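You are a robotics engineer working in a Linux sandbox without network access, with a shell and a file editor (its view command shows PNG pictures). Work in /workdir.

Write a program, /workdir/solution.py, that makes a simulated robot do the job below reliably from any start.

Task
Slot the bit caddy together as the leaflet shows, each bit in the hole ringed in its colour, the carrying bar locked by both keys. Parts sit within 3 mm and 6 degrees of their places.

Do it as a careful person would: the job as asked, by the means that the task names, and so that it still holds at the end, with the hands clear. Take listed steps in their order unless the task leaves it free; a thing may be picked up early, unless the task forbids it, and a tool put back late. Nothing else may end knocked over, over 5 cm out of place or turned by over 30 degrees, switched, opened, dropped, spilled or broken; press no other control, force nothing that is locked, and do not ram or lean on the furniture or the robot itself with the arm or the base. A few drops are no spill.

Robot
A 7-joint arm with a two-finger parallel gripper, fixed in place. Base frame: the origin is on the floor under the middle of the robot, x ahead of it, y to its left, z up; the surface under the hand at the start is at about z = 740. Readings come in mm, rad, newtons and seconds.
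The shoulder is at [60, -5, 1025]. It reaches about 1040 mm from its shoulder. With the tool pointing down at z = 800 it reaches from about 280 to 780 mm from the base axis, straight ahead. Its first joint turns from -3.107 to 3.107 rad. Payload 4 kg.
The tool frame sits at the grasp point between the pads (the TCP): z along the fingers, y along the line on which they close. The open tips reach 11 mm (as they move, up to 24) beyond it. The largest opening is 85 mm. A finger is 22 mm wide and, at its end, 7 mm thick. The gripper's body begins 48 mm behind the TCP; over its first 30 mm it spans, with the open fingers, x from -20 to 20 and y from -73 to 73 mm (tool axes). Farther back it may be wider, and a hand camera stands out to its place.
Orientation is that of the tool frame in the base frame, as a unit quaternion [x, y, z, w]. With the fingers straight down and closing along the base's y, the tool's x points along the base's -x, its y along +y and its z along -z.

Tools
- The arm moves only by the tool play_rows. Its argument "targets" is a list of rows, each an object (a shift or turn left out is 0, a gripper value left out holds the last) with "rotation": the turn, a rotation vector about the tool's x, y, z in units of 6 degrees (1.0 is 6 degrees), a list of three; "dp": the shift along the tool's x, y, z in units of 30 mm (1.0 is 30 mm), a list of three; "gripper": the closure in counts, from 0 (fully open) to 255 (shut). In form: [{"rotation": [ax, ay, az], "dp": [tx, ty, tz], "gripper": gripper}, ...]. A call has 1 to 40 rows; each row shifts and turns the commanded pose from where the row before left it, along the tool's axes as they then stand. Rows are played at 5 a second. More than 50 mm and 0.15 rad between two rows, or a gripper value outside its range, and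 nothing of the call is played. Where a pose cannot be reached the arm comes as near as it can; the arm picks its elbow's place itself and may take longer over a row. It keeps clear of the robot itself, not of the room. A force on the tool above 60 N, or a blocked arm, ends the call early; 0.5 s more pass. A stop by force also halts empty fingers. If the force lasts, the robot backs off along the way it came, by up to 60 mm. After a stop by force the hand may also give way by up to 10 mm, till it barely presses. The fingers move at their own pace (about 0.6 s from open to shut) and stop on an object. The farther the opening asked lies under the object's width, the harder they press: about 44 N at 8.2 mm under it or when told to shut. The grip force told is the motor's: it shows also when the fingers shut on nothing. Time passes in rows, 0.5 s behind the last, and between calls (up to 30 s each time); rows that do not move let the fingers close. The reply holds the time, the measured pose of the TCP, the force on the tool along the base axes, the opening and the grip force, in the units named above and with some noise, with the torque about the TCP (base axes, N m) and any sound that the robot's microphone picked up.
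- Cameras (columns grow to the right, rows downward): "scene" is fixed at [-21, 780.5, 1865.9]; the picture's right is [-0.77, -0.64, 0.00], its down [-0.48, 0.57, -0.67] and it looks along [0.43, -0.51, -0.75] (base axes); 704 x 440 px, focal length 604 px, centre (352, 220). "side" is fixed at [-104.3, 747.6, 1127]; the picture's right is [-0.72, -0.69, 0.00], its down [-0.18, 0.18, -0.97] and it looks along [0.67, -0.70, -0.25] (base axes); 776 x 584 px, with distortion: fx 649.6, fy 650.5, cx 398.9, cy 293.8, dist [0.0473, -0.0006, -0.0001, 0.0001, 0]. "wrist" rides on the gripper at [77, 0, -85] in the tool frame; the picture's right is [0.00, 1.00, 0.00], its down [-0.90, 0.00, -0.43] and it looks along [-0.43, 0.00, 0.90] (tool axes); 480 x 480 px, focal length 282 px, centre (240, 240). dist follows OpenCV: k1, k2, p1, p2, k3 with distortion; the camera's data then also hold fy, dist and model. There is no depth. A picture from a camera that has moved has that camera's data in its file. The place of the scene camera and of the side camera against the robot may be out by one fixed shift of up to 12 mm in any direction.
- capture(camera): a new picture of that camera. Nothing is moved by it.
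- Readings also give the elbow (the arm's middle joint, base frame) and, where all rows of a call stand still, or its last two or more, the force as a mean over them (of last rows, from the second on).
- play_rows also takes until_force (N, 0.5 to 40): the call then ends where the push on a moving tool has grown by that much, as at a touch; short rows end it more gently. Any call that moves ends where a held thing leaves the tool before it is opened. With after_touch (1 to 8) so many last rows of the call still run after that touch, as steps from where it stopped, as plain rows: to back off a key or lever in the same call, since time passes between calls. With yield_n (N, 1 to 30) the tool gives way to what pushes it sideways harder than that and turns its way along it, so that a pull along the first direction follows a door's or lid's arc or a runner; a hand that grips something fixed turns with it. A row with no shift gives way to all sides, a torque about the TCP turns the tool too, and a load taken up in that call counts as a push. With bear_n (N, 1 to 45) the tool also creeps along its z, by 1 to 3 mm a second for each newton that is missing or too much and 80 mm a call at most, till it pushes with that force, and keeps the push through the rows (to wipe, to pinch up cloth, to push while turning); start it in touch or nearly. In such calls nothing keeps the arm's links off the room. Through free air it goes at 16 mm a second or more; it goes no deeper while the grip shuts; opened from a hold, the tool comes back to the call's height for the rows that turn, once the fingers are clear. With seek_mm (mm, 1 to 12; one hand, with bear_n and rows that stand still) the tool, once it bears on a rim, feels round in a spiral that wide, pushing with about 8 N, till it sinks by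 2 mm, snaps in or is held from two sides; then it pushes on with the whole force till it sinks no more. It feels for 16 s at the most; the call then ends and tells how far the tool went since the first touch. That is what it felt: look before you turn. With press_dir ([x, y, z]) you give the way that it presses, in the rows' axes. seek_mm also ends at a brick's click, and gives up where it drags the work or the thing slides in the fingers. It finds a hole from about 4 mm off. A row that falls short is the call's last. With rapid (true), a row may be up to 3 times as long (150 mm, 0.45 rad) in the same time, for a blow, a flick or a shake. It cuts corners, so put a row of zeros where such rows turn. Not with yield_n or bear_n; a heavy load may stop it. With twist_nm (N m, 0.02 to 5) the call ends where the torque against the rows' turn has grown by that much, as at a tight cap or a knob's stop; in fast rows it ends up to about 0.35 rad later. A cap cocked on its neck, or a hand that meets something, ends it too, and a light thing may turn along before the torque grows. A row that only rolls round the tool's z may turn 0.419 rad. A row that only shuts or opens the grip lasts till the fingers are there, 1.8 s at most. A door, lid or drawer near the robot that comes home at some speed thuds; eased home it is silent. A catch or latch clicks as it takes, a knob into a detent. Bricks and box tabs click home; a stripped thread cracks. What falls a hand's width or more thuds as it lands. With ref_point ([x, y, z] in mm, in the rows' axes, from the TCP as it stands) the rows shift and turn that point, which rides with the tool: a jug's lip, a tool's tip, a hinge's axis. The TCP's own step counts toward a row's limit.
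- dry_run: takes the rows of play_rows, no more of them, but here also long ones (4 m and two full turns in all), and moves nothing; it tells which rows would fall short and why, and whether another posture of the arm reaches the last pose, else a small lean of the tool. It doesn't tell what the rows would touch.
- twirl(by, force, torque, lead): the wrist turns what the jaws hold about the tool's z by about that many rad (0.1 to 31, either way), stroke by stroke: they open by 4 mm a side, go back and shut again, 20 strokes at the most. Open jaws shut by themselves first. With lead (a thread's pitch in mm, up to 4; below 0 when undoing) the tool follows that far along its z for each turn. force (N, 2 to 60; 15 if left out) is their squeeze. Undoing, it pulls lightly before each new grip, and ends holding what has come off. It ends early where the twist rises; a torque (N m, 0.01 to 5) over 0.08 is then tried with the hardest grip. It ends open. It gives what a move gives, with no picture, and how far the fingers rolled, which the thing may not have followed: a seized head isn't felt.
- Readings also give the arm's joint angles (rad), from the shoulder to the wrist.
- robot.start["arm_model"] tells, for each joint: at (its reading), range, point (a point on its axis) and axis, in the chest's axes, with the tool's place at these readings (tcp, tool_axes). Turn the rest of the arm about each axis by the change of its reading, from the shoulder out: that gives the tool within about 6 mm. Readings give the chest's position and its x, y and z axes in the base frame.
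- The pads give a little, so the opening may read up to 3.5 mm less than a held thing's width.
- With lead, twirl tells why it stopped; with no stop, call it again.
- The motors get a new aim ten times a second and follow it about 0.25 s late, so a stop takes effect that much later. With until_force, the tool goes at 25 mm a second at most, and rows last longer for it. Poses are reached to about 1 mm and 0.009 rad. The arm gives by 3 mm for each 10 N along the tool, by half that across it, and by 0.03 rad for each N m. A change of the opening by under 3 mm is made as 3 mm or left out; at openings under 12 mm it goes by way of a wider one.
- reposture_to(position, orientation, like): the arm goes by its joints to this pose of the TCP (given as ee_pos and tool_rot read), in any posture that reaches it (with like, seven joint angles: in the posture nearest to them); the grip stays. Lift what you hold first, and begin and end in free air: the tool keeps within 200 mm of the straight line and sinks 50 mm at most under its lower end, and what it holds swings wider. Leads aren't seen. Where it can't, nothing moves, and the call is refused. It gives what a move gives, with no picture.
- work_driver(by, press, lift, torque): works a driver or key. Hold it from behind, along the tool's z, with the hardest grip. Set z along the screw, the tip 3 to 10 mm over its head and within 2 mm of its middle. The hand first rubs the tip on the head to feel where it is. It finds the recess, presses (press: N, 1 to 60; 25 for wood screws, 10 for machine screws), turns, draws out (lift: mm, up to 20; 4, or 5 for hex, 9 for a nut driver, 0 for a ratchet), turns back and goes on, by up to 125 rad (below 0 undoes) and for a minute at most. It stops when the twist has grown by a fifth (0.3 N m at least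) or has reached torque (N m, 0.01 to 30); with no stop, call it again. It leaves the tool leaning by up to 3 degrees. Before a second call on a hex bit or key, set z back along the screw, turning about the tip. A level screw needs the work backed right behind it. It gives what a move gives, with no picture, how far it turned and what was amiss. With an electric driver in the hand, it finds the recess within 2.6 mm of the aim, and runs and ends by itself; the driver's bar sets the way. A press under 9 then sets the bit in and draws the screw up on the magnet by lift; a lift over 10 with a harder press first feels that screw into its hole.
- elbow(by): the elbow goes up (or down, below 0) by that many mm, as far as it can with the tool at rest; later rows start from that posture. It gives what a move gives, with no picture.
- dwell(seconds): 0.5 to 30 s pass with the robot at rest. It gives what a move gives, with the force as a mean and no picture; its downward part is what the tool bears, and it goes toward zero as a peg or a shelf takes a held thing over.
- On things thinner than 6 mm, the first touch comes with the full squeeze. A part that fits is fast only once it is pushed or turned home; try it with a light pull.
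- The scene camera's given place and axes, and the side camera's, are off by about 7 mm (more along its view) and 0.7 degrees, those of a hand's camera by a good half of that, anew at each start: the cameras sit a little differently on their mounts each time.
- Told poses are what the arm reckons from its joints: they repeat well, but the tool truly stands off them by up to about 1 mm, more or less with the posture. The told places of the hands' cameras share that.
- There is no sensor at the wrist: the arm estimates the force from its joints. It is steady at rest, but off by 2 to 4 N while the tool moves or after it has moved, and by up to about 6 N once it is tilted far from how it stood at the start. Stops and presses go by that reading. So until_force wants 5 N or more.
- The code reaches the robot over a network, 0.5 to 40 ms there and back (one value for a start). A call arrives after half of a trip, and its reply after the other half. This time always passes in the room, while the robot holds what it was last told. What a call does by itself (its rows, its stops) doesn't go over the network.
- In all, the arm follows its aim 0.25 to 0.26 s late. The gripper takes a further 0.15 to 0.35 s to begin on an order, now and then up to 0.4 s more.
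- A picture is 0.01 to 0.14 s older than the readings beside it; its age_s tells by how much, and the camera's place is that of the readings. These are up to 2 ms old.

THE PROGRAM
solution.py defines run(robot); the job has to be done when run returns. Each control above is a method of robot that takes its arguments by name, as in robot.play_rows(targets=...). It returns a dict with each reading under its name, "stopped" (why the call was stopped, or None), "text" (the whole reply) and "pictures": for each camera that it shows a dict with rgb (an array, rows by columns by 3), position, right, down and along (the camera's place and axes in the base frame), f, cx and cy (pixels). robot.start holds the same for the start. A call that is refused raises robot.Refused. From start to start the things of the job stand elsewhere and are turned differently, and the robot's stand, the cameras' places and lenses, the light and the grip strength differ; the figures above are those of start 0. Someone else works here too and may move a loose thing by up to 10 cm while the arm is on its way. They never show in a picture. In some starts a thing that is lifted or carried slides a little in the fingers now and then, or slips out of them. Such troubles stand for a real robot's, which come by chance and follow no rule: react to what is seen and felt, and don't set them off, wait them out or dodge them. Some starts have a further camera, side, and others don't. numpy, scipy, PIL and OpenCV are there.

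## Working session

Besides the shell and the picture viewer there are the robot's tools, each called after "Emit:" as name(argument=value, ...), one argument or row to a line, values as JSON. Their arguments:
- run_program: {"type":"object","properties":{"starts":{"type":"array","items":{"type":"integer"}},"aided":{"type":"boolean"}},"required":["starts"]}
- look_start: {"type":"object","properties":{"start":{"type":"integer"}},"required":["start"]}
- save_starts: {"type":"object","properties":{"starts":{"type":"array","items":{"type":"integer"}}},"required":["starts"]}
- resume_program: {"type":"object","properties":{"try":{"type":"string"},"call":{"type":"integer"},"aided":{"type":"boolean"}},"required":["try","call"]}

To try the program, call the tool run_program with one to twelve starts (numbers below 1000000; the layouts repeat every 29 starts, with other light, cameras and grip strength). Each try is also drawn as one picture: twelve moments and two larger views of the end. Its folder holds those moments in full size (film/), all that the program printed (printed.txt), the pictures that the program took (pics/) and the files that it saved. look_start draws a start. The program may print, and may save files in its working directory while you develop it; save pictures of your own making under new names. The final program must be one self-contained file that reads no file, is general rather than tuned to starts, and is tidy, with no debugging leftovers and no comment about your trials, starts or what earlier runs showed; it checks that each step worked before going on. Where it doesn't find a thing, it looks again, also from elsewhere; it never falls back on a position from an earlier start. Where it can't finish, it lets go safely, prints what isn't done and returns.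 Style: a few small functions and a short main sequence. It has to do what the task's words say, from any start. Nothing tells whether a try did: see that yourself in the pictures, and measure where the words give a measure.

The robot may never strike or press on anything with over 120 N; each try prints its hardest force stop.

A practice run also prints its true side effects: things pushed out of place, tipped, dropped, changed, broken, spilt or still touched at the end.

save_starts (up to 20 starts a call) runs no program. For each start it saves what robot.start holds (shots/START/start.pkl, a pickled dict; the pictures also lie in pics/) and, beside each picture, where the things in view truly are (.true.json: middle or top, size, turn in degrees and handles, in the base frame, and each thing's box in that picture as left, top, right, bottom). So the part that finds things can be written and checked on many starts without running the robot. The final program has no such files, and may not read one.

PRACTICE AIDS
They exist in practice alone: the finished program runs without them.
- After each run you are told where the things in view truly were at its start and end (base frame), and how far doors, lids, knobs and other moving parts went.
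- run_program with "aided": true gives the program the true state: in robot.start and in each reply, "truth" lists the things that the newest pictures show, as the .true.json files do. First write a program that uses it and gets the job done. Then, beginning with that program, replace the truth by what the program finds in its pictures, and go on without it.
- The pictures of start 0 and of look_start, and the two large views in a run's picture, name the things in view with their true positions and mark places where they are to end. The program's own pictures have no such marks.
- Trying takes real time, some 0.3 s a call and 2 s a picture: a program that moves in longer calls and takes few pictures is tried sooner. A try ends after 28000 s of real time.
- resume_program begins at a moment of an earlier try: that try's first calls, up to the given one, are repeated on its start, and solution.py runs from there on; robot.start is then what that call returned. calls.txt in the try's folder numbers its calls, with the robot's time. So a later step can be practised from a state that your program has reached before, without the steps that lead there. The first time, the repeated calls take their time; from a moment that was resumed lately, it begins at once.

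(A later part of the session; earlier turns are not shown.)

```bash
cd /workdir; cat src/10_kit.py
```

```text
# ---------------------------------------------------------------- the kit and the hand

MAT, TABLE, MAT_SIZE = -24, -36, np.array([158, 460])
WINDOW = 91     # the height of the bar's underside in the gables
SHANK = 4       # the radius of a bit's shank
CONE, HEAD, CROWN, BIT_LENGTH = 66, 73, 80, 87      # heights over its foot; the crown is the head's middle
# In the leaflet's order: head radius, ring on the plate, paint.
BITS = {
    'black': (17.5, (28, -84), (.26, .27, .30)),
    'purple': (15, (28, -28), (.54, .38, .81)),
    'blue': (13, (28, 28), (.28, .45, .85)),
    'green': (11, (28, 84), (.23, .53, .35)),
    'red': (10, (-28, -84), (.72, .31, .33)),
    'orange': (9, (-28, -28), (.97, .55, .33)),
    'yellow': (7.5, (-28, 28), (.92, .80, .33)),
    'white': (6, (-28, 84), (.88, .93, 1.02)),
}
RING_RADIUS = 16.8
# Like the paints, against the colour of the plate.
BACKDROPS = {'mat': (.415, .51, .51), 'shaded mat': (.22, .27, .27), 'bench': (.79, .68, .54),
             'block': (.88, .72, .48), 'dark wood': (.62, .46, .39), 'plate': (1, 1, 1)}


def notch(x, z, bottom):
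    """A notch's outline at x, in an edge at height z that is walked with the board on the left."""
    side = 1 if bottom > z else -1
    lip = z + 1.5 * side
    return [(x - 6.25 * side, z), (x - 4.75 * side, lip), (x - 4.75 * side, bottom),
            (x + 4.75 * side, bottom), (x + 4.75 * side, lip), (x + 6.25 * side, z)]


def board(half, solids, holes=(), step=3):
    """A 9 mm board from the right half of its outline (x, z), walked from the bottom up."""
    half = [p for p in half if p[0] > 0]
    outline = half + [(-x, z) for x, z in reversed(half)]
    lines = []
    for corners in (outline, *holes):
        front, back = (np.array([(x, y, z) for x, z in corners], float) for y in (-4.5, 4.5))
        lines += loop(front) + loop(back) + [(a, b) for a, b in zip(front, back)]
    return Shape([np.array([(s * x, y, z) for x, z in solid for s in (-1, 1) for y in (-4.5, 4.5)])
                  for solid in solids], lines, step)


TENON = [(30, 0), (30, 20)]
NECK = [(39, 60), (25, 134), (14, 148)]
GABLE = board(TENON + [(75, 20), (75, 60)] + notch(56, 60, 40) + NECK, [TENON, [(75, 20), (75, 60)], NECK],
              [[(-10.4, 110.5), (10.4, 110.5), (10.4, 129.5), (-10.4, 129.5)]])
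TENONED_RAIL = board(TENON + [(106.5, 20), (106.5, 60)] + notch(56, 60, 40) + notch(0, 60, 40),
                     [TENON, [(106.5, 20), (106.5, 60)]])
SIDE_RAIL = board(notch(112, 0, 20) + [(135, 0), (135, 40)] + notch(56, 40, 20) + notch(0, 40, 20),
                  [[(135, 0), (135, 40)]])
DIVIDER = board(notch(0, 0, 20) + notch(56, 0, 20) + [(75, 0), (75, 40)], [[(75, 0), (75, 40)]])
KEY_STEM, KEY_HEAD = [(4, 0), (4, 28.5)], [(13, 28.5), (13, 40.5), (10, 43.5)]
KEY = board(KEY_STEM + KEY_HEAD, [KEY_STEM, KEY_HEAD], step=2)
BAR = Shape([box((-145, 145), (-10, 10), (0, 18))],
            [side for z in (0, 18) for side in loop(rectangle(145, 10, z))[1::2] + 3 * loop(rectangle(145, 8, z))[::2]]
            + 3 * [side for x in (-122, 122) for side in loop(rectangle(5, 4.35, 18, (x, 0)))])
PLATE = Shape([box((-75, 75), (-135, 135), (MAT, 0))],
              [side for name, bit in BITS.items() if name != 'white'
               for side in loop(ring(RING_RADIUS, 0, bit[1], 32))]
              + loop(rectangle(75, 135)) + loop(rectangle(4.75, 30.25))
              + [side for v in (-112, 112) for side in loop(rectangle(30.25, 4.75, 0, (0, v)))], 6)
BLOCK_HOLES = box((-35, 35), (-93, -31, 31, 93), (0,))
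BLOCK = Shape([box((-55, 55), (-120, 120), (0, 24))],
              loop(rectangle(55, 120, 24))
              + [side for hole in BLOCK_HOLES for side in loop(ring(4.6, 24, hole, 16))], 6)
LEAFLET = Shape([np.array([(u, v, z) for u, z in ((165, TABLE), (270, 255), (330, 255), (330, TABLE))
                           for v in (-212, 212)], float)])
BENCH = Shape([box((-185, 330), (-800, 500), (-80, TABLE)), box((-160, 158), (-460, 460), (-80, MAT)),
               box((330, 400), (-800, 500), (-80, 800)), box((-91, 91), (-148, 148), (MAT, -12)), LEAFLET.corners],
              loop(rectangle(*MAT_SIZE, MAT)), 3)


def battens(half_x, half_y, height, centres, lines=()):
    return Shape([np.vstack([rectangle(half_x, half_y, z, centre) for z in (0, height)]) for centre in centres],
                 [side for centre in centres for side in loop(rectangle(half_x, half_y, height, centre))] + [*lines])


# The racks that the wooden parts come in, from the part's foot.
CLEATS = battens(40, 4.25, 13.5, [(0, -9.25), (0, 9.25)])
KEY_HOLDER = battens(16.5, 19, 16, [(0, 0)], 3 * loop(rectangle(4.6, 5.1, 16)))
RESTS = battens(8, 20, -10, [(-75, 0), (75, 0)])


class BitShape(Shape):
    """A boring bit along z, its foot at the origin: shank, cone and head."""

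    def __init__(self, radius):
        self.radius, self.neck = radius, .45 * radius + 2.5
        self.pieces = [(SHANK, 0, SHANK, CONE), (SHANK + .5, CONE, self.neck, HEAD),
                       (radius, HEAD, radius, BIT_LENGTH)]
        self.head = np.vstack([ring(.7 * radius, z, n=6) for z in (HEAD + 3, BIT_LENGTH - 3)])
        self.foot = np.vstack([ring(2, z, n=4) for z in (1.5, 5)])
        super().__init__([np.vstack([ring(r0, z0), ring(r1, z1)]) for r0, z0, r1, z1 in self.pieces])

    def edges(self, eye):
        lines = loop(ring(SHANK, 0, n=16)) + loop(ring(self.radius, HEAD, n=32))
        lines += loop(ring(self.radius, BIT_LENGTH, n=32))
        for r0, z0, r1, z1 in self.pieces:
            spread = np.arccos(min(r0 / (norm(eye[:2]) + 1e-9), 1))
            for a in np.arctan2(eye[1], eye[0]) + np.array([-spread, spread]):
                lines.append([np.array([r * np.cos(a), r * np.sin(a), z]) for r, z in ((r0, z0), (r1, z1))])
        return along(lines, 2.5)


@lru_cache(None)
def hand_shape(opening):
    """The gripper with its linkage at this opening, its cameras and the wrist, in the tool's frame."""
    def link(half_x, *joints, pad=6):
        return np.array([(x, y + dy, z + dz) for x in (-half_x, half_x) for y, z in joints
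                         for dy, dz, _ in ring(pad, n=6)])
    face = opening / 2
    angle = np.arccos((face - 5.7) / 57.5)
    inner = np.array([face + 7.5, -77.5 + 57.5 * np.sin(angle)])
    outer, tip = inner + (18, -6.5), inner[1] + 44.5
    knuckle = (30.6, -83.5) + 31.7 * np.array([np.cos(angle - .99), np.sin(angle - .99)])
    finger = [np.vstack([box((-11, 11), (face, face + 7), (tip,)),
                         box((-11, 11), (face, face + 12), (tip - 8, tip - 38))]),
              link(13.5, inner, outer), link(13.5, outer, knuckle + (6, -10)),
              link(13.5, knuckle, (30.6, -83.5)), link(19.5, inner, (13.2, -77.5))]
    palm = np.vstack([box((-18, 18), (-20, 20), (-64,)), box((-28, 28), (-43, 43), (-88, -104))])
    return Shape(finger + [f * (1, -1, 1) for f in finger]
                 + [palm, rod(40, -260, -102), rod(50, -350, -260), box((64, 102), (-14, 14), (-118, -86)),
                    box((-62, -35), (-16, 16), (-122, -84)), box((30, 70), (-47, 47), (-168, -142))])


def reach_of_tips(opening):
    return hand_shape(opening).corners[:, 2].max()
```

View /tmp/a.png

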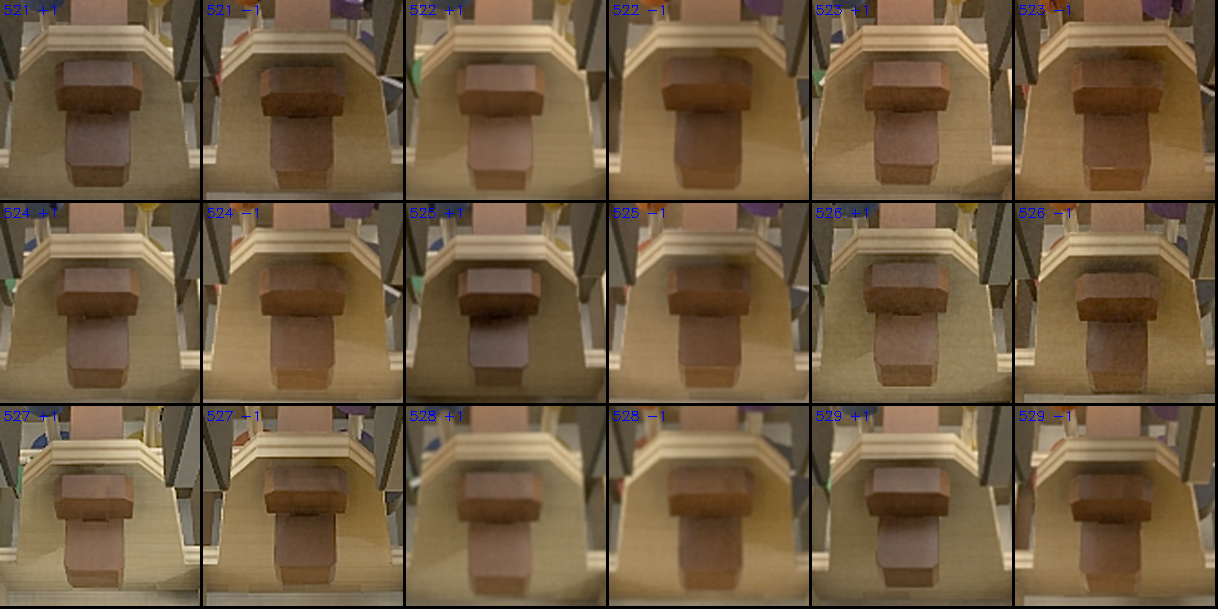

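```bash
cd /workdir; cat src/35_plan.py
```

```text
# ---------------------------------------------------------------- planning

HOVER = 45      # how far the open hand stands back from a grip
Plan = namedtuple('Plan', 'cost grip spin seat')


def clearance(things, hands, opening, load=None):
    """The least gap between the things and the hand at these poses, with the points of a load in it."""
    points = hand_shape(round(opening)).skin
    points = apply(np.array(hands), points if load is None else np.vstack([points, load])).reshape(-1, 3)
    gap, low, high = 99, points.min(0) - 15, points.max(0) + 15
    for thing in things:
        corners = apply(thing.pose, thing.shape.corners)
        least, most = corners.min(0), corners.max(0)
        if (least < high).all() and (most > low).all():
            near = ((points > least - 15) & (points < most + 15)).all(1)
            gap = min(gap, thing.distance(points[near]).min(initial=99))
    return gap


def crowding(arm, things, grip, hand, seat):
    """How awkward it is to come to a pose with the open hand and to leave it with the part, or the reverse."""
    hover, drawn = backed(hand, HOVER), moved(hand, -(seat.depth + 5) * seat.way)
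    gap = clearance(things, [hand], grip.width)
    if gap > .8:
        gap = min(gap, clearance(things, [hand, backed(hand, 20), hover, moved(hover, 50 * UP)], grip.opening),
                  clearance(things, [drawn, moved(drawn, 40 * UP)], grip.width))
    strain = max(arm.strain(hand), *(min(arm.strain(T), 10) for T in (hover, drawn)))
    return strain + (6 / gap ** 1.5 if gap > .8 else np.inf)


def tilt_cost(hand):
    return 12 * hand[2, 1] ** 2 + (1 + hand[2, 2]) ** 2 if hand[2, 2] < -.2 else np.inf


def lying_seats(arm, things, bit, block):
    """Free places on the mat around the block to lay a bit down on, turned so that it is easy to stand up
    from there and cannot roll far towards the bench's edge."""
    radius = bit.shape.radius
    lying = pose((0, 0, radius), (0, 90 - np.degrees((radius - SHANK) / HEAD), 0)) @ pose(-HEAD * UP)
    grip, seats = Grip(backed(hand_at((0, 0, 80), 0, 60), 21), 2 * radius + 24, 2 * radius, 0, SIDEWAYS), []
    for u, v, yaw in product(range(-165, 166, 15), range(-140, 141, 20), range(0, 360, 30)):
        place = block.pose @ at(u, v, 0, yaw) @ lying
        body = apply(place, bit.shape.corners)
        room = min(*(MAT_SIZE - abs(body[:, :2]).max(0)),
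                   *(thing.distance(body + 20 * UP * (thing.shape is BENCH)).min() for thing in things))
        if room > 12:
            risk = max(-60 - place[0, 3], 0) / 40
            seats.append(Seat(place, -UP, 0, 5 + 5 * bit.laid + 60 / room + risk + arm.strain(place @ grip.hand)))
    seats = [seat._replace(cost=seat.cost + crowding(arm, things, grip, seat.pose @ grip.hand, seat))
             for seat in sorted(seats, key=lambda seat: seat.cost)[:150]]
    return sorted(seats, key=lambda seat: seat.cost)[:16]


def rack_seats(arm, things, part, grips):
    """The seats of a fallen part in the racks that have room for it: upright or, as steps towards that,
    flat on top, a long board on its end and the bar on an edge, from which it topples. Failing these,
    it is put down as it lies on the free strip of mat beyond the block."""
    solids, seats, stood = [thing for thing in things if thing.name not in ('rack', 'bench')], [], copy(part)
    faces = [grip for grip in grips if grip.width == 9 and grip.cost < 3 and abs(grip.hand[0, 2]) > .6]

    def free(place):
        return min(thing.distance(apply(place, part.shape.skin)).min() for thing in solids) > 5

    for rack in (thing.pose for thing in things if thing.shape is part.rack.shape and free(thing.pose)):
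        seats.append(Seat(rack, -UP, 15 * (part.shape is not BAR)))
        for side in (1, -1):
            top = max(part.rack.shape.corners[:, 2]) + max(part.shape.corners[:, 1])
            flat = rack @ pose(top * UP, (90 * side, 0, 0)) @ pose(-part.shape.middle)
            if free(flat):
                seats.append(Seat(flat, -UP, 0, 15 + 5 * part.laid))
            if part.shape is BAR:
                edge = pose((0, 10 * side, 0))
                seats.append(Seat(rack @ edge @ pose(turn=(-35 * side, 0, 0)) @ inv(edge), -UP, 0, 3))
            elif part.shape not in (GABLE, KEY):
                on_end = pose(part.shape.corners[:, 0].max() * UP, (0, 90 * side, 0)) @ pose(-part.shape.middle)
                stood.pose = rack @ on_end
                onward = best_plan(arm, things, stood, faces, [Seat(rack, -UP, 15)])
                seats.append(Seat(stood.pose, -UP, 15, 3 + onward.cost))
    for v, yaw in product((-300, -240, -190), (90, -90)):
        place = at(122, v, 0, yaw - np.degrees(np.arctan2(*part.pose[1::-1, 0]))) @ moved(part.pose, -part.middle)
        place = moved(place, (MAT - apply(place, part.shape.corners)[:, 2].min()) * UP)
        if free(place):
            seats.append(Seat(place, -UP, 0, 22 + 5 * part.laid))
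    return seats


def blindness(things, hand, seat):
    """The cost of a hand's pose from which its camera cannot look down on a part that goes into its seat."""
    marks = seat.pose[:3, 3] - np.outer((seat.depth + 1, seat.depth + 15), seat.way)
    eye = apply(hand, CAMERA) - (seat.depth + seat.lead) * seat.way
    hidden = np.any([thing.hides(marks, eye, 1) for thing in things if thing.shape is not BENCH], axis=0)
    return 2 * hidden.mean() + 16 * max(.85 - unit(eye - marks[0])[2], 0)


def best_plan(arm, things, part, grips, seats):
    """The easiest way to take a part to one of the seats."""
    order, queue = count(), []

    def offer(cost, *stage):
        if cost < 60:
            heappush(queue, (cost, next(order), stage))

    @lru_cache(None)
    def best_seat(i):
        best = (np.inf, None)
        for seat, spin in product(seats, part.spins):
            seat = seat._replace(pose=seat.pose @ at(yaw=spin))
            hand = seat.pose @ grips[i].hand
            cost = seat.cost + tilt_cost(hand) + 50 * (grips[i].play is PINCH and seat.depth > 0)
            if cost + arm.strain(hand) < best[0] and seat.way @ hand[:3, 2] > 0:
                cost += crowding(arm, things, grips[i], hand, seat)
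                if cost < best[0] and part.name in BITS and seat.depth:
                    cost += blindness(things, hand, seat)
                best = min(best, (cost, seat), key=lambda b: b[0])
        return best

    for (i, grip), spin in product(enumerate(grips), part.spins):
        hand = part.pose @ at(yaw=spin) @ grip.hand
        if hand[2, 2] < (-.6 if part.name in BITS else -.45):
            cost = grip.cost + tilt_cost(hand) + 8 * (hand[2, 2] > -.6) + 3 * part.failures[grip.hand.tobytes()]
            offer(cost + arm.strain(hand), i, spin, cost, hand)
    while queue:
        total, _, (i, spin, cost, hand) = heappop(queue)
        if hand is not None:
            offer(cost + crowding(arm, things, grips[i], hand, Seat(part.pose)), i, spin, cost, None)
        elif cost is not None:
            offer(total + best_seat(i)[0], i, spin, None, None)
        else:
            return Plan(total, grips[i], spin, best_seat(i)[1])
    return Plan(np.inf, None, None, None)
```

```bash
cd /workdir; sed -n 1,330p src/40_job.py
```

```text
# ---------------------------------------------------------------- the workplace

LOOKOUTS = [(u, v, 300) for i, v in enumerate(range(450, -501, -190)) for u in (-90, 100)[::(-1) ** i]]


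def around(place):
    """Four lookouts over a place."""
    return rectangle(50, 60, 270, (np.clip(place[0], -60, 110), place[1]))


class Workplace:
    """What is known of the things on the bench, and the moves and looks that find it out."""

    def __init__(self, robot):
        self.arm, self.parts = Arm(robot), kit_parts()
        self.gables, self.bits, (self.bar, *self.keys) = self.parts[:2], self.parts[8:16], self.parts[16:]
        self.bench, self.plate = Thing('bench', BENCH, at()), Thing('plate', PLATE, at())
        self.block = Thing('block', BLOCK)
        self.woods = [part for part in self.parts if part not in self.bits]
        self.fixtures = [self.bench, self.plate, self.block] + [part.rack for part in self.woods]
        self.held = self.grip = self.origin = None
        self.gripped = self.in_hand = None      # the held part's pose in the hand: as it was taken, and now

    def things(self, but=None):
        return [thing for thing in self.fixtures + self.parts if thing.pose is not None and thing is not but]

    def host_of(self, seat):
        return min(self.fixtures[1:], key=lambda thing: thing.distance(seat.pose[:3, 3]))

    def free_holes(self, bit):
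        feet = [other.pose[:3, 3] for other in self.bits if other is not bit and not other.lost]
        return [hole for hole in apply(self.block.pose, BLOCK_HOLES) if all(norm(hole - foot) > 10 for foot in feet)]

    def look(self):
        if self.held:
            self.held.pose = self.arm.pose @ self.in_hand
        return self.arm.look()

    def clear_route(self, goal, opening):
        """The lowest way to a pose that clears everything, even if the load slides down."""
        arm, things = self.arm, self.things(self.held)
        load = self.held and np.vstack([apply(self.in_hand, self.held.shape.skin) - drop * T[2, :3]
                                        for drop, T in ((0, goal), (25, goal), (25, arm.aim))])
        for height in np.arange(max(arm.aim[2, 3], goal[2, 3]), 400, 15):
            route = arm.route(goal, height)
            way = route[:1] + [T for a, b in zip(route, route[1:]) for T in arm.between(a, b, 15)]
            if all(clearance(things, [arm.drawn_in(T)], width, load) > 10
                   for T in way for width in {arm.width, opening}):
                break
        return route

    def travel(self, goal, opening=None):
        """Moves to a pose over the things; if a joint comes to its end, starts afresh from the plain posture."""
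        arm = self.arm
        for _ in range(2):
            route = self.clear_route(goal, arm.width if opening is None else opening)
            if opening is not None and abs(opening - arm.width) > 15:
                arm.go(route[0])
                arm.grip(opening)
            if arm.go(*route, goal, step=30 if self.held else 42, opening=opening):
                return arm.trim()
            if arm.reply['stopped'] and 'blocked' not in arm.reply['stopped']:
                break
            self.unwind()
        raise Trouble('the arm was stopped on its way')

    def unwind(self):
        arm = self.arm
        arm.go(arm.route(arm.aim, max(arm.aim[2, 3], 250))[0])
        for v in (np.clip(arm.aim[1, 3], -300, 300), 0):
            with suppress(arm.robot.Refused):
                return arm.unwind(np.array([-50, v, 330]))

    def find_plate(self):
        """Finds the plate in the scene's picture, then from above it, and makes it the origin."""
        arm = self.arm
        arm.unwind(arm.aim[:3, 3])
        for side in (1, -1, 1, -1):
            for camera in ('scene', 'wrist'):
                score, place = spot_plate(arm.robot.capture(camera=camera)['pictures'][camera], 740 - TABLE)
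                log('plate', camera, score, vec(place))
                if score < .6:
                    break
                arm.rebase(arm.base @ place)
                arm.go(eye_at((0, 0, 320), 0, 15), opening=85)
            else:
                if self.calibrate(side):
                    return
            arm.go(arm.base @ hand_at((400, 250 * side, 1050)), opening=85)
        raise Trouble('the base plate is not to be seen')

    def calibrate(self, side):
        """Measures the plate exactly, by sight and touch, and with it how the camera sits on the hand."""
        arm, views = self.arm, []
        for eye in (eye_at((0, -90, 250), -90, 0), eye_at((0, -60, 270)), eye_at((0, 60, 270)),
                    eye_at((0, 90, 250), 90, 0), eye_at((60, 0, 170), 0, 0)):
            arm.go(eye)
            views.append(arm.look())

        def put(x):
            arm.mount = pose(x[:3], x[3:6])
            self.plate.pose = at(x[6], x[7], top, x[8])
            for view, slack in zip(views, x[9:].reshape(-1, 6)):
                view.camera = view.told @ arm.mount @ pose(slack[:3], slack[3:])

        def matches():
            spread = [6] * 3 + [.6] * 3 + [10, 10, 3] + ([.3] * 3 + [.04] * 3) * len(views)
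            support = adjust(views, self.plate, [], put, spread, (16, 10, 6, 3, 2, 2))
            log('calibration', support, top, vec(arm.mount), vec(self.plate.pose), np.mean(arm.offsets, 0))
            return support > .8

        top = 0
        if not matches():
            return False
        above = self.plate.pose @ hand_at((-55 * side, 0, 45))
        arm.go(above)
        arm.grip(0)
        arm.go(moved(above, -35 * UP), step=2, until_force=7)
        top = arm.pose[2, 3] - reach_of_tips(0)
        arm.go(moved(above, 20 * UP))
        if abs(top) > 6 or not matches():
            return False
        mat = views[1].pixels(apply(self.plate.pose, box((-110, -100, 100, 110), range(-100, 101, 10), (MAT,))))
        arm.white = tones_of(np.median(views[1].colours(mat), axis=0) / BACKDROPS['mat'])
        arm.rebase(self.plate.pose)
        self.plate.pose = at()
        return True

    def survey(self, lookouts):
        views = []
        for place in lookouts:
            with suppress(Trouble):
                self.travel(eye_at(place), 85)
            views.append(self.look())
        return views

    def spot(self, thing, views, lenience=0):
        """Puts a thing where some pictures most likely show it, and tells whether that is sure."""
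        if thing in self.bits:
            space = np.mgrid[-184:300:4, -640:500:4, TABLE + 6:86:4].astype('f4').reshape(3, -1).T
            holes = self.free_holes(thing) + [thing.seats[0].pose[:3, 3]]
            support = spot_bit(views, thing, self.things(thing), space, holes)
            for hole in holes:
                if support and norm(thing.middle - hole - thing.shape.middle) < 5 and thing.pose[2, 2] > .97:
                    thing.pose = pose(hole)
            enough = .55
        else:
            fallen = thing in self.woods and thing.rack.pose is not None
            support, enough = spot_wood(views, thing, self.things(thing), fallen), .8 if fallen else .6
            if thing is self.bar and support and thing.pose[2, 2] < 0:
                thing.pose = thing.pose @ pose(18 * UP, (180, 0, 0))
        thing.lost = support + lenience < enough
        log('  spot', thing.name, round(support, 2), thing.pose is not None and (vec(thing.pose)[:3], thing.pose[:3, 2].round(2), vec(thing.pose)[5]))
        return not thing.lost

    def take_stock(self):
        """Finds the block and the parts, the biggest first."""
        views = self.survey(LOOKOUTS)
        if not self.spot(self.block, views):
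            self.find(self.block)
        for part in sorted(self.parts, key=lambda part: (part in self.bits, -np.ptp(part.shape.corners[:, 0]))):
            self.spot(part, views)
        for part in self.parts:
            if part.lost:
                self.find(part)
        for part in self.woods:
            part.rack.pose = part.pose

    def find(self, thing):
        """Looks again for a thing, by turns around its likeliest place and everywhere from new lookouts."""
        for i, shift in enumerate((None, (30, 60, -30), None, (-30, -60, -30), None)):
            if shift or thing.pose is not None:
                lookouts = np.add(LOOKOUTS, shift) if shift else around(thing.middle)
                if self.spot(thing, self.survey(lookouts), .035 * i):
                    return
        raise Trouble(f'the {thing.name} is not to be seen')

    def measure(self, part, views, scale):
        """Refines a part's pose from close pictures, of which the last must show it clearly."""
        others = self.things(part)
        racked = part in self.woods and norm((part.pose - part.rack.pose)[:3, 3]) < 5 and part.stands
        doubt = part.doubt if racked else np.maximum(part.doubt, (1, 1, 1, 1, 1, 0))
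        support = fit(views, part, others, scale * doubt)
        last = fit(views[-1:], Thing(part.name, part.shape, part.pose), others, .4 * doubt)
        log('  measured', part.name, round(support, 2), round(last, 2), vec(part.pose)[:3], part.pose[:3, 2].round(2))
        lenience = min(.04 * part.failures.total(), .15)
        if support + lenience < (.5 if part in self.bits else .72) or last + lenience < .48:
            raise Trouble(f'the {part.name} is not where it was')

    def inspect(self, part, hand):
        """Measures a part from three sides of the hand's pose for it; returns the pictures."""
        views = []
        for shift in ((0, 40, 0), (-60, 0, 0), (0, -40, 0)):
            for back in range(HOVER + 30, 200, 20):
                goal = backed(hand, back) @ pose(shift)
                if clearance(self.things(), [goal], 85) > 12:
                    break
            self.travel(goal, 85)
            views.append(self.look())
        if part in self.bits and not part.stands:
            near = apply(part.pose, CROWN * UP) + np.mgrid[-18:19:3, -18:19:3, -18:19:3].reshape(3, -1).T
            log('  respot', spot_bit(views, part, self.things(part), near))
            self.measure(part, views, .7)
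        else:
            self.measure(part, views, 2)
        return views

    def sits(self, part, seat, views):
        """Looks for a part in its seat and on the way into it, level or with one end up; tells whether it is in."""
        slope = np.degrees(1 / part.shape.corners[:, 0].max())
        guesses = [(1 - out / 150, moved(seat.pose, -out * seat.way) @ pose(turn=(0, tilt * out * slope, 0)))
                   for tilt in ((0, 1, -1) if slope < 1 and seat.way[2] else (0,))
                   for out in (range(4, 13, 4) if tilt else range(0, 21, 5))]
        spread = (5 if part is self.bar else 1, 1, 1.5, .5, .5, .3)
        support = best_fit(part, guesses, lambda: fit(views, part, self.things(), spread), .85)
        log('  sits', round(support, 2), vec(inv(seat.pose) @ part.pose))
        miss, part.lost = apply(seat.pose, part.shape.middle) - part.middle, support < .65
        if part is self.bar:
            return not part.lost and norm(miss[::2]) < 4.5 and abs(miss[1]) < 20
        return not part.lost and norm(miss) < 4.5 and miss @ seat.way < 2.3


# ---------------------------------------------------------------- the job

class Job(Workplace):
    """Taking parts and putting them in."""

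    def plan(self, part, grips, seats):
        arm, things = self.arm, self.things(part)
        plan = best_plan(arm, things, part, grips, seats)
        if part in self.bits and not part.stands and plan.cost > 9:
            lying = best_plan(arm, things, part, grips, lying_seats(arm, things, part, self.block))
            plan = min(plan, lying, key=lambda plan: plan.cost)
        part.cramped = not plan.grip
        if part.cramped:
            raise Trouble(f'there is no room to take the {part.name}')
        log('  plan', round(plan.cost, 1), 'w', plan.grip.width, vec(plan.grip.hand)[:3], plan.grip.hand[:3, 2].round(2), 'src', arm.split(part.pose @ at(yaw=plan.spin) @ plan.grip.hand).round(), 'dst', arm.split(plan.seat.pose @ plan.grip.hand).round(), plan.seat.depth)
        self.grip = plan.grip
        return plan

    def pick(self, part, grips, seats, lift=32):
        """Looks at a part closely and takes it; returns the seat that it is to go to."""
        arm, plan = self.arm, self.plan(part, grips, seats)
        views = self.inspect(part, part.pose @ at(yaw=plan.spin) @ plan.grip.hand)
        plan = self.plan(part, grips, seats)
        part.pose, grip = part.pose @ at(yaw=plan.spin), plan.grip
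        self.travel(backed(part.pose @ grip.hand, HOVER), grip.opening)
        self.measure(part, views + [self.look()], .7)
        hand = (upright(part.pose) if part.stands and lift else part.pose) @ grip.hand
        if not arm.go(backed(hand, 35), hand, step=5, until_force=8):
            raise Trouble(f'the fingers met something at the {part.name}')
        arm.grip(0)
        if not grip.width - 4.5 < arm.width < 1.07 * grip.width + 1:
            raise Trouble(f'the fingers missed the {part.name}')
        miss = inv(arm.pose) @ part.pose @ grip.hand
        self.gripped = self.in_hand = pose(miss[:3, 3] * (1, 0, 1), turn_of(miss) * (0, 1, 0)) @ inv(grip.hand)
        self.held = part
        self.origin = Seat(part.pose, -UP, (24 if part in self.bits else 15) * (part.stands and part is not self.bar))
        arm.go(moved(arm.aim, lift * UP), step=8)
        self.check_hold()
        return plan.seat

    def check_hold(self):
        """Makes sure that a part that has just been lifted is still well between the fingers."""
        if self.origin.depth and self.held.failures.total() < 3:
            self.check_grip(self.look(), 32)
        if self.arm.width < self.grip.width - 5 or self.slid(-UP) > 10:
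            raise Trouble(f'the {self.held.name} slipped')
        self.in_hand = self.gripped

    def slid(self, way):
        """How far the held part seems to have slid that way in the fingers."""
        shift = self.arm.pose @ (self.in_hand - self.gripped) @ np.r_[self.held.shape.middle, 1]
        return max(shift[:3] @ way, 0)

    def check_grip(self, view, most=12, rim=None):
        """Measures how the held part has turned in the fingers or slid, up to so far or down to a rim's height."""
        part, start, hand, play, things = self.held, self.held.pose, self.arm.pose, self.grip.play, self.things()
        frame = at(*apply(hand, 15 * UP), np.degrees(np.arctan2(-hand[0, 1], hand[1, 1])))
        falls = [unit(UP + share * start[:3, :3] @ self.origin.pose[2, :3])
                 for share in ((0, 1, 99) if play is SIDEWAYS else (0,))]
        guesses = [(1, start)] + [(.9, moved(start, -drop * fall)) for drop in range(4, most + 1, 4) for fall in falls]
        if rim is not None:
            guesses = [(1.1, moved(start, (rim - start[2, 3]) * UP)), (1, start)]
            guesses += [(.9, moved(start, (rim - 20 - start[2, 3]) * UP))] * (part in self.gables)

        def refine():
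            spread = np.multiply(play, (1, 1, 1 if rim is None else .1, 1, 1, 1))
            support = fit([view], part, things, spread, frame, painted=play is SIDEWAYS)
            return np.sqrt(support * likeness([view], part, things, part.pose[None], 1.2)[0])

        support = best_fit(part, guesses, refine, .75)
        log('  in hand', round(support, 2), vec(inv(frame) @ part.pose @ inv(start) @ frame), rim is not None)
        if support > .5:
            if play is FIRM:
                _, aside, rise = (inv(frame) @ part.pose @ inv(start) @ frame)[:3, 3]
                part.pose = moved(start, frame[:3, :3] @ (0, aside, rise * (abs(rise) > 3.5)))
            self.in_hand = inv(hand) @ part.pose

    def sight(self, place, host, depth=0):
        """Measures the held part and the host of its seat in one picture; returns the goal, which has this place
        in the host, as seen from here. Given the seat's depth, the part may rest on its rim."""
        if self.arm.width < self.grip.width - 5:
            raise Trouble(f'the {self.held.name} slipped out')
        view, seen, goal = self.look(), Thing(host.name, host.shape, host.pose), host.pose @ place
        slides = host is self.bar
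        support = fit([view], seen, self.things(host), (.7, 4 if slides else .7, .5, 0, 0, .15), pose(goal[:3, 3]))
        log('  host', round(support, 2), (seen.pose @ place - goal)[:3, 3].round(2))
        if support > .6:
            goal = seen.pose @ place
            if slides:
                host.pose = seen.pose
        self.check_grip(view, rim=goal[2, 3] + depth if depth else None)
        return goal

    def aim_at(self, goal, tip, way, doubt, misses):
        """The likeliest pose of a seat that is seen at the goal, with some doubt along the pads, after the held part's
        tip has missed it from some poses of the hand (pose, how surely). A bar that lies in a gable swings in that."""
        sway, centre = unit(np.cross(self.arm.pose[:3, 1], way)), apply(goal, tip)
        grid = np.array(list(product(np.arange(-6, 6.1, .2), np.arange(-4, 4.1, .2))))
        offsets = grid @ [sway, np.cross(way, sway)]
        belief = 1 / (1 + (norm(grid / (doubt, .65), axis=1)) ** 2) ** 2
        for hand, surety in misses:
            distance = norm(np.cross(centre + offsets - apply(hand @ self.in_hand, tip), way), axis=1)
            belief *= 1 - surety * np.exp(-(distance / .65) ** 4)
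        offset, hinge = offsets[belief.argmax()], np.inf if self.origin.way[2] else 224
        return pose(centre + offset, np.degrees(np.cross(way, offset)) / hinge) @ moved(goal, -centre)
```

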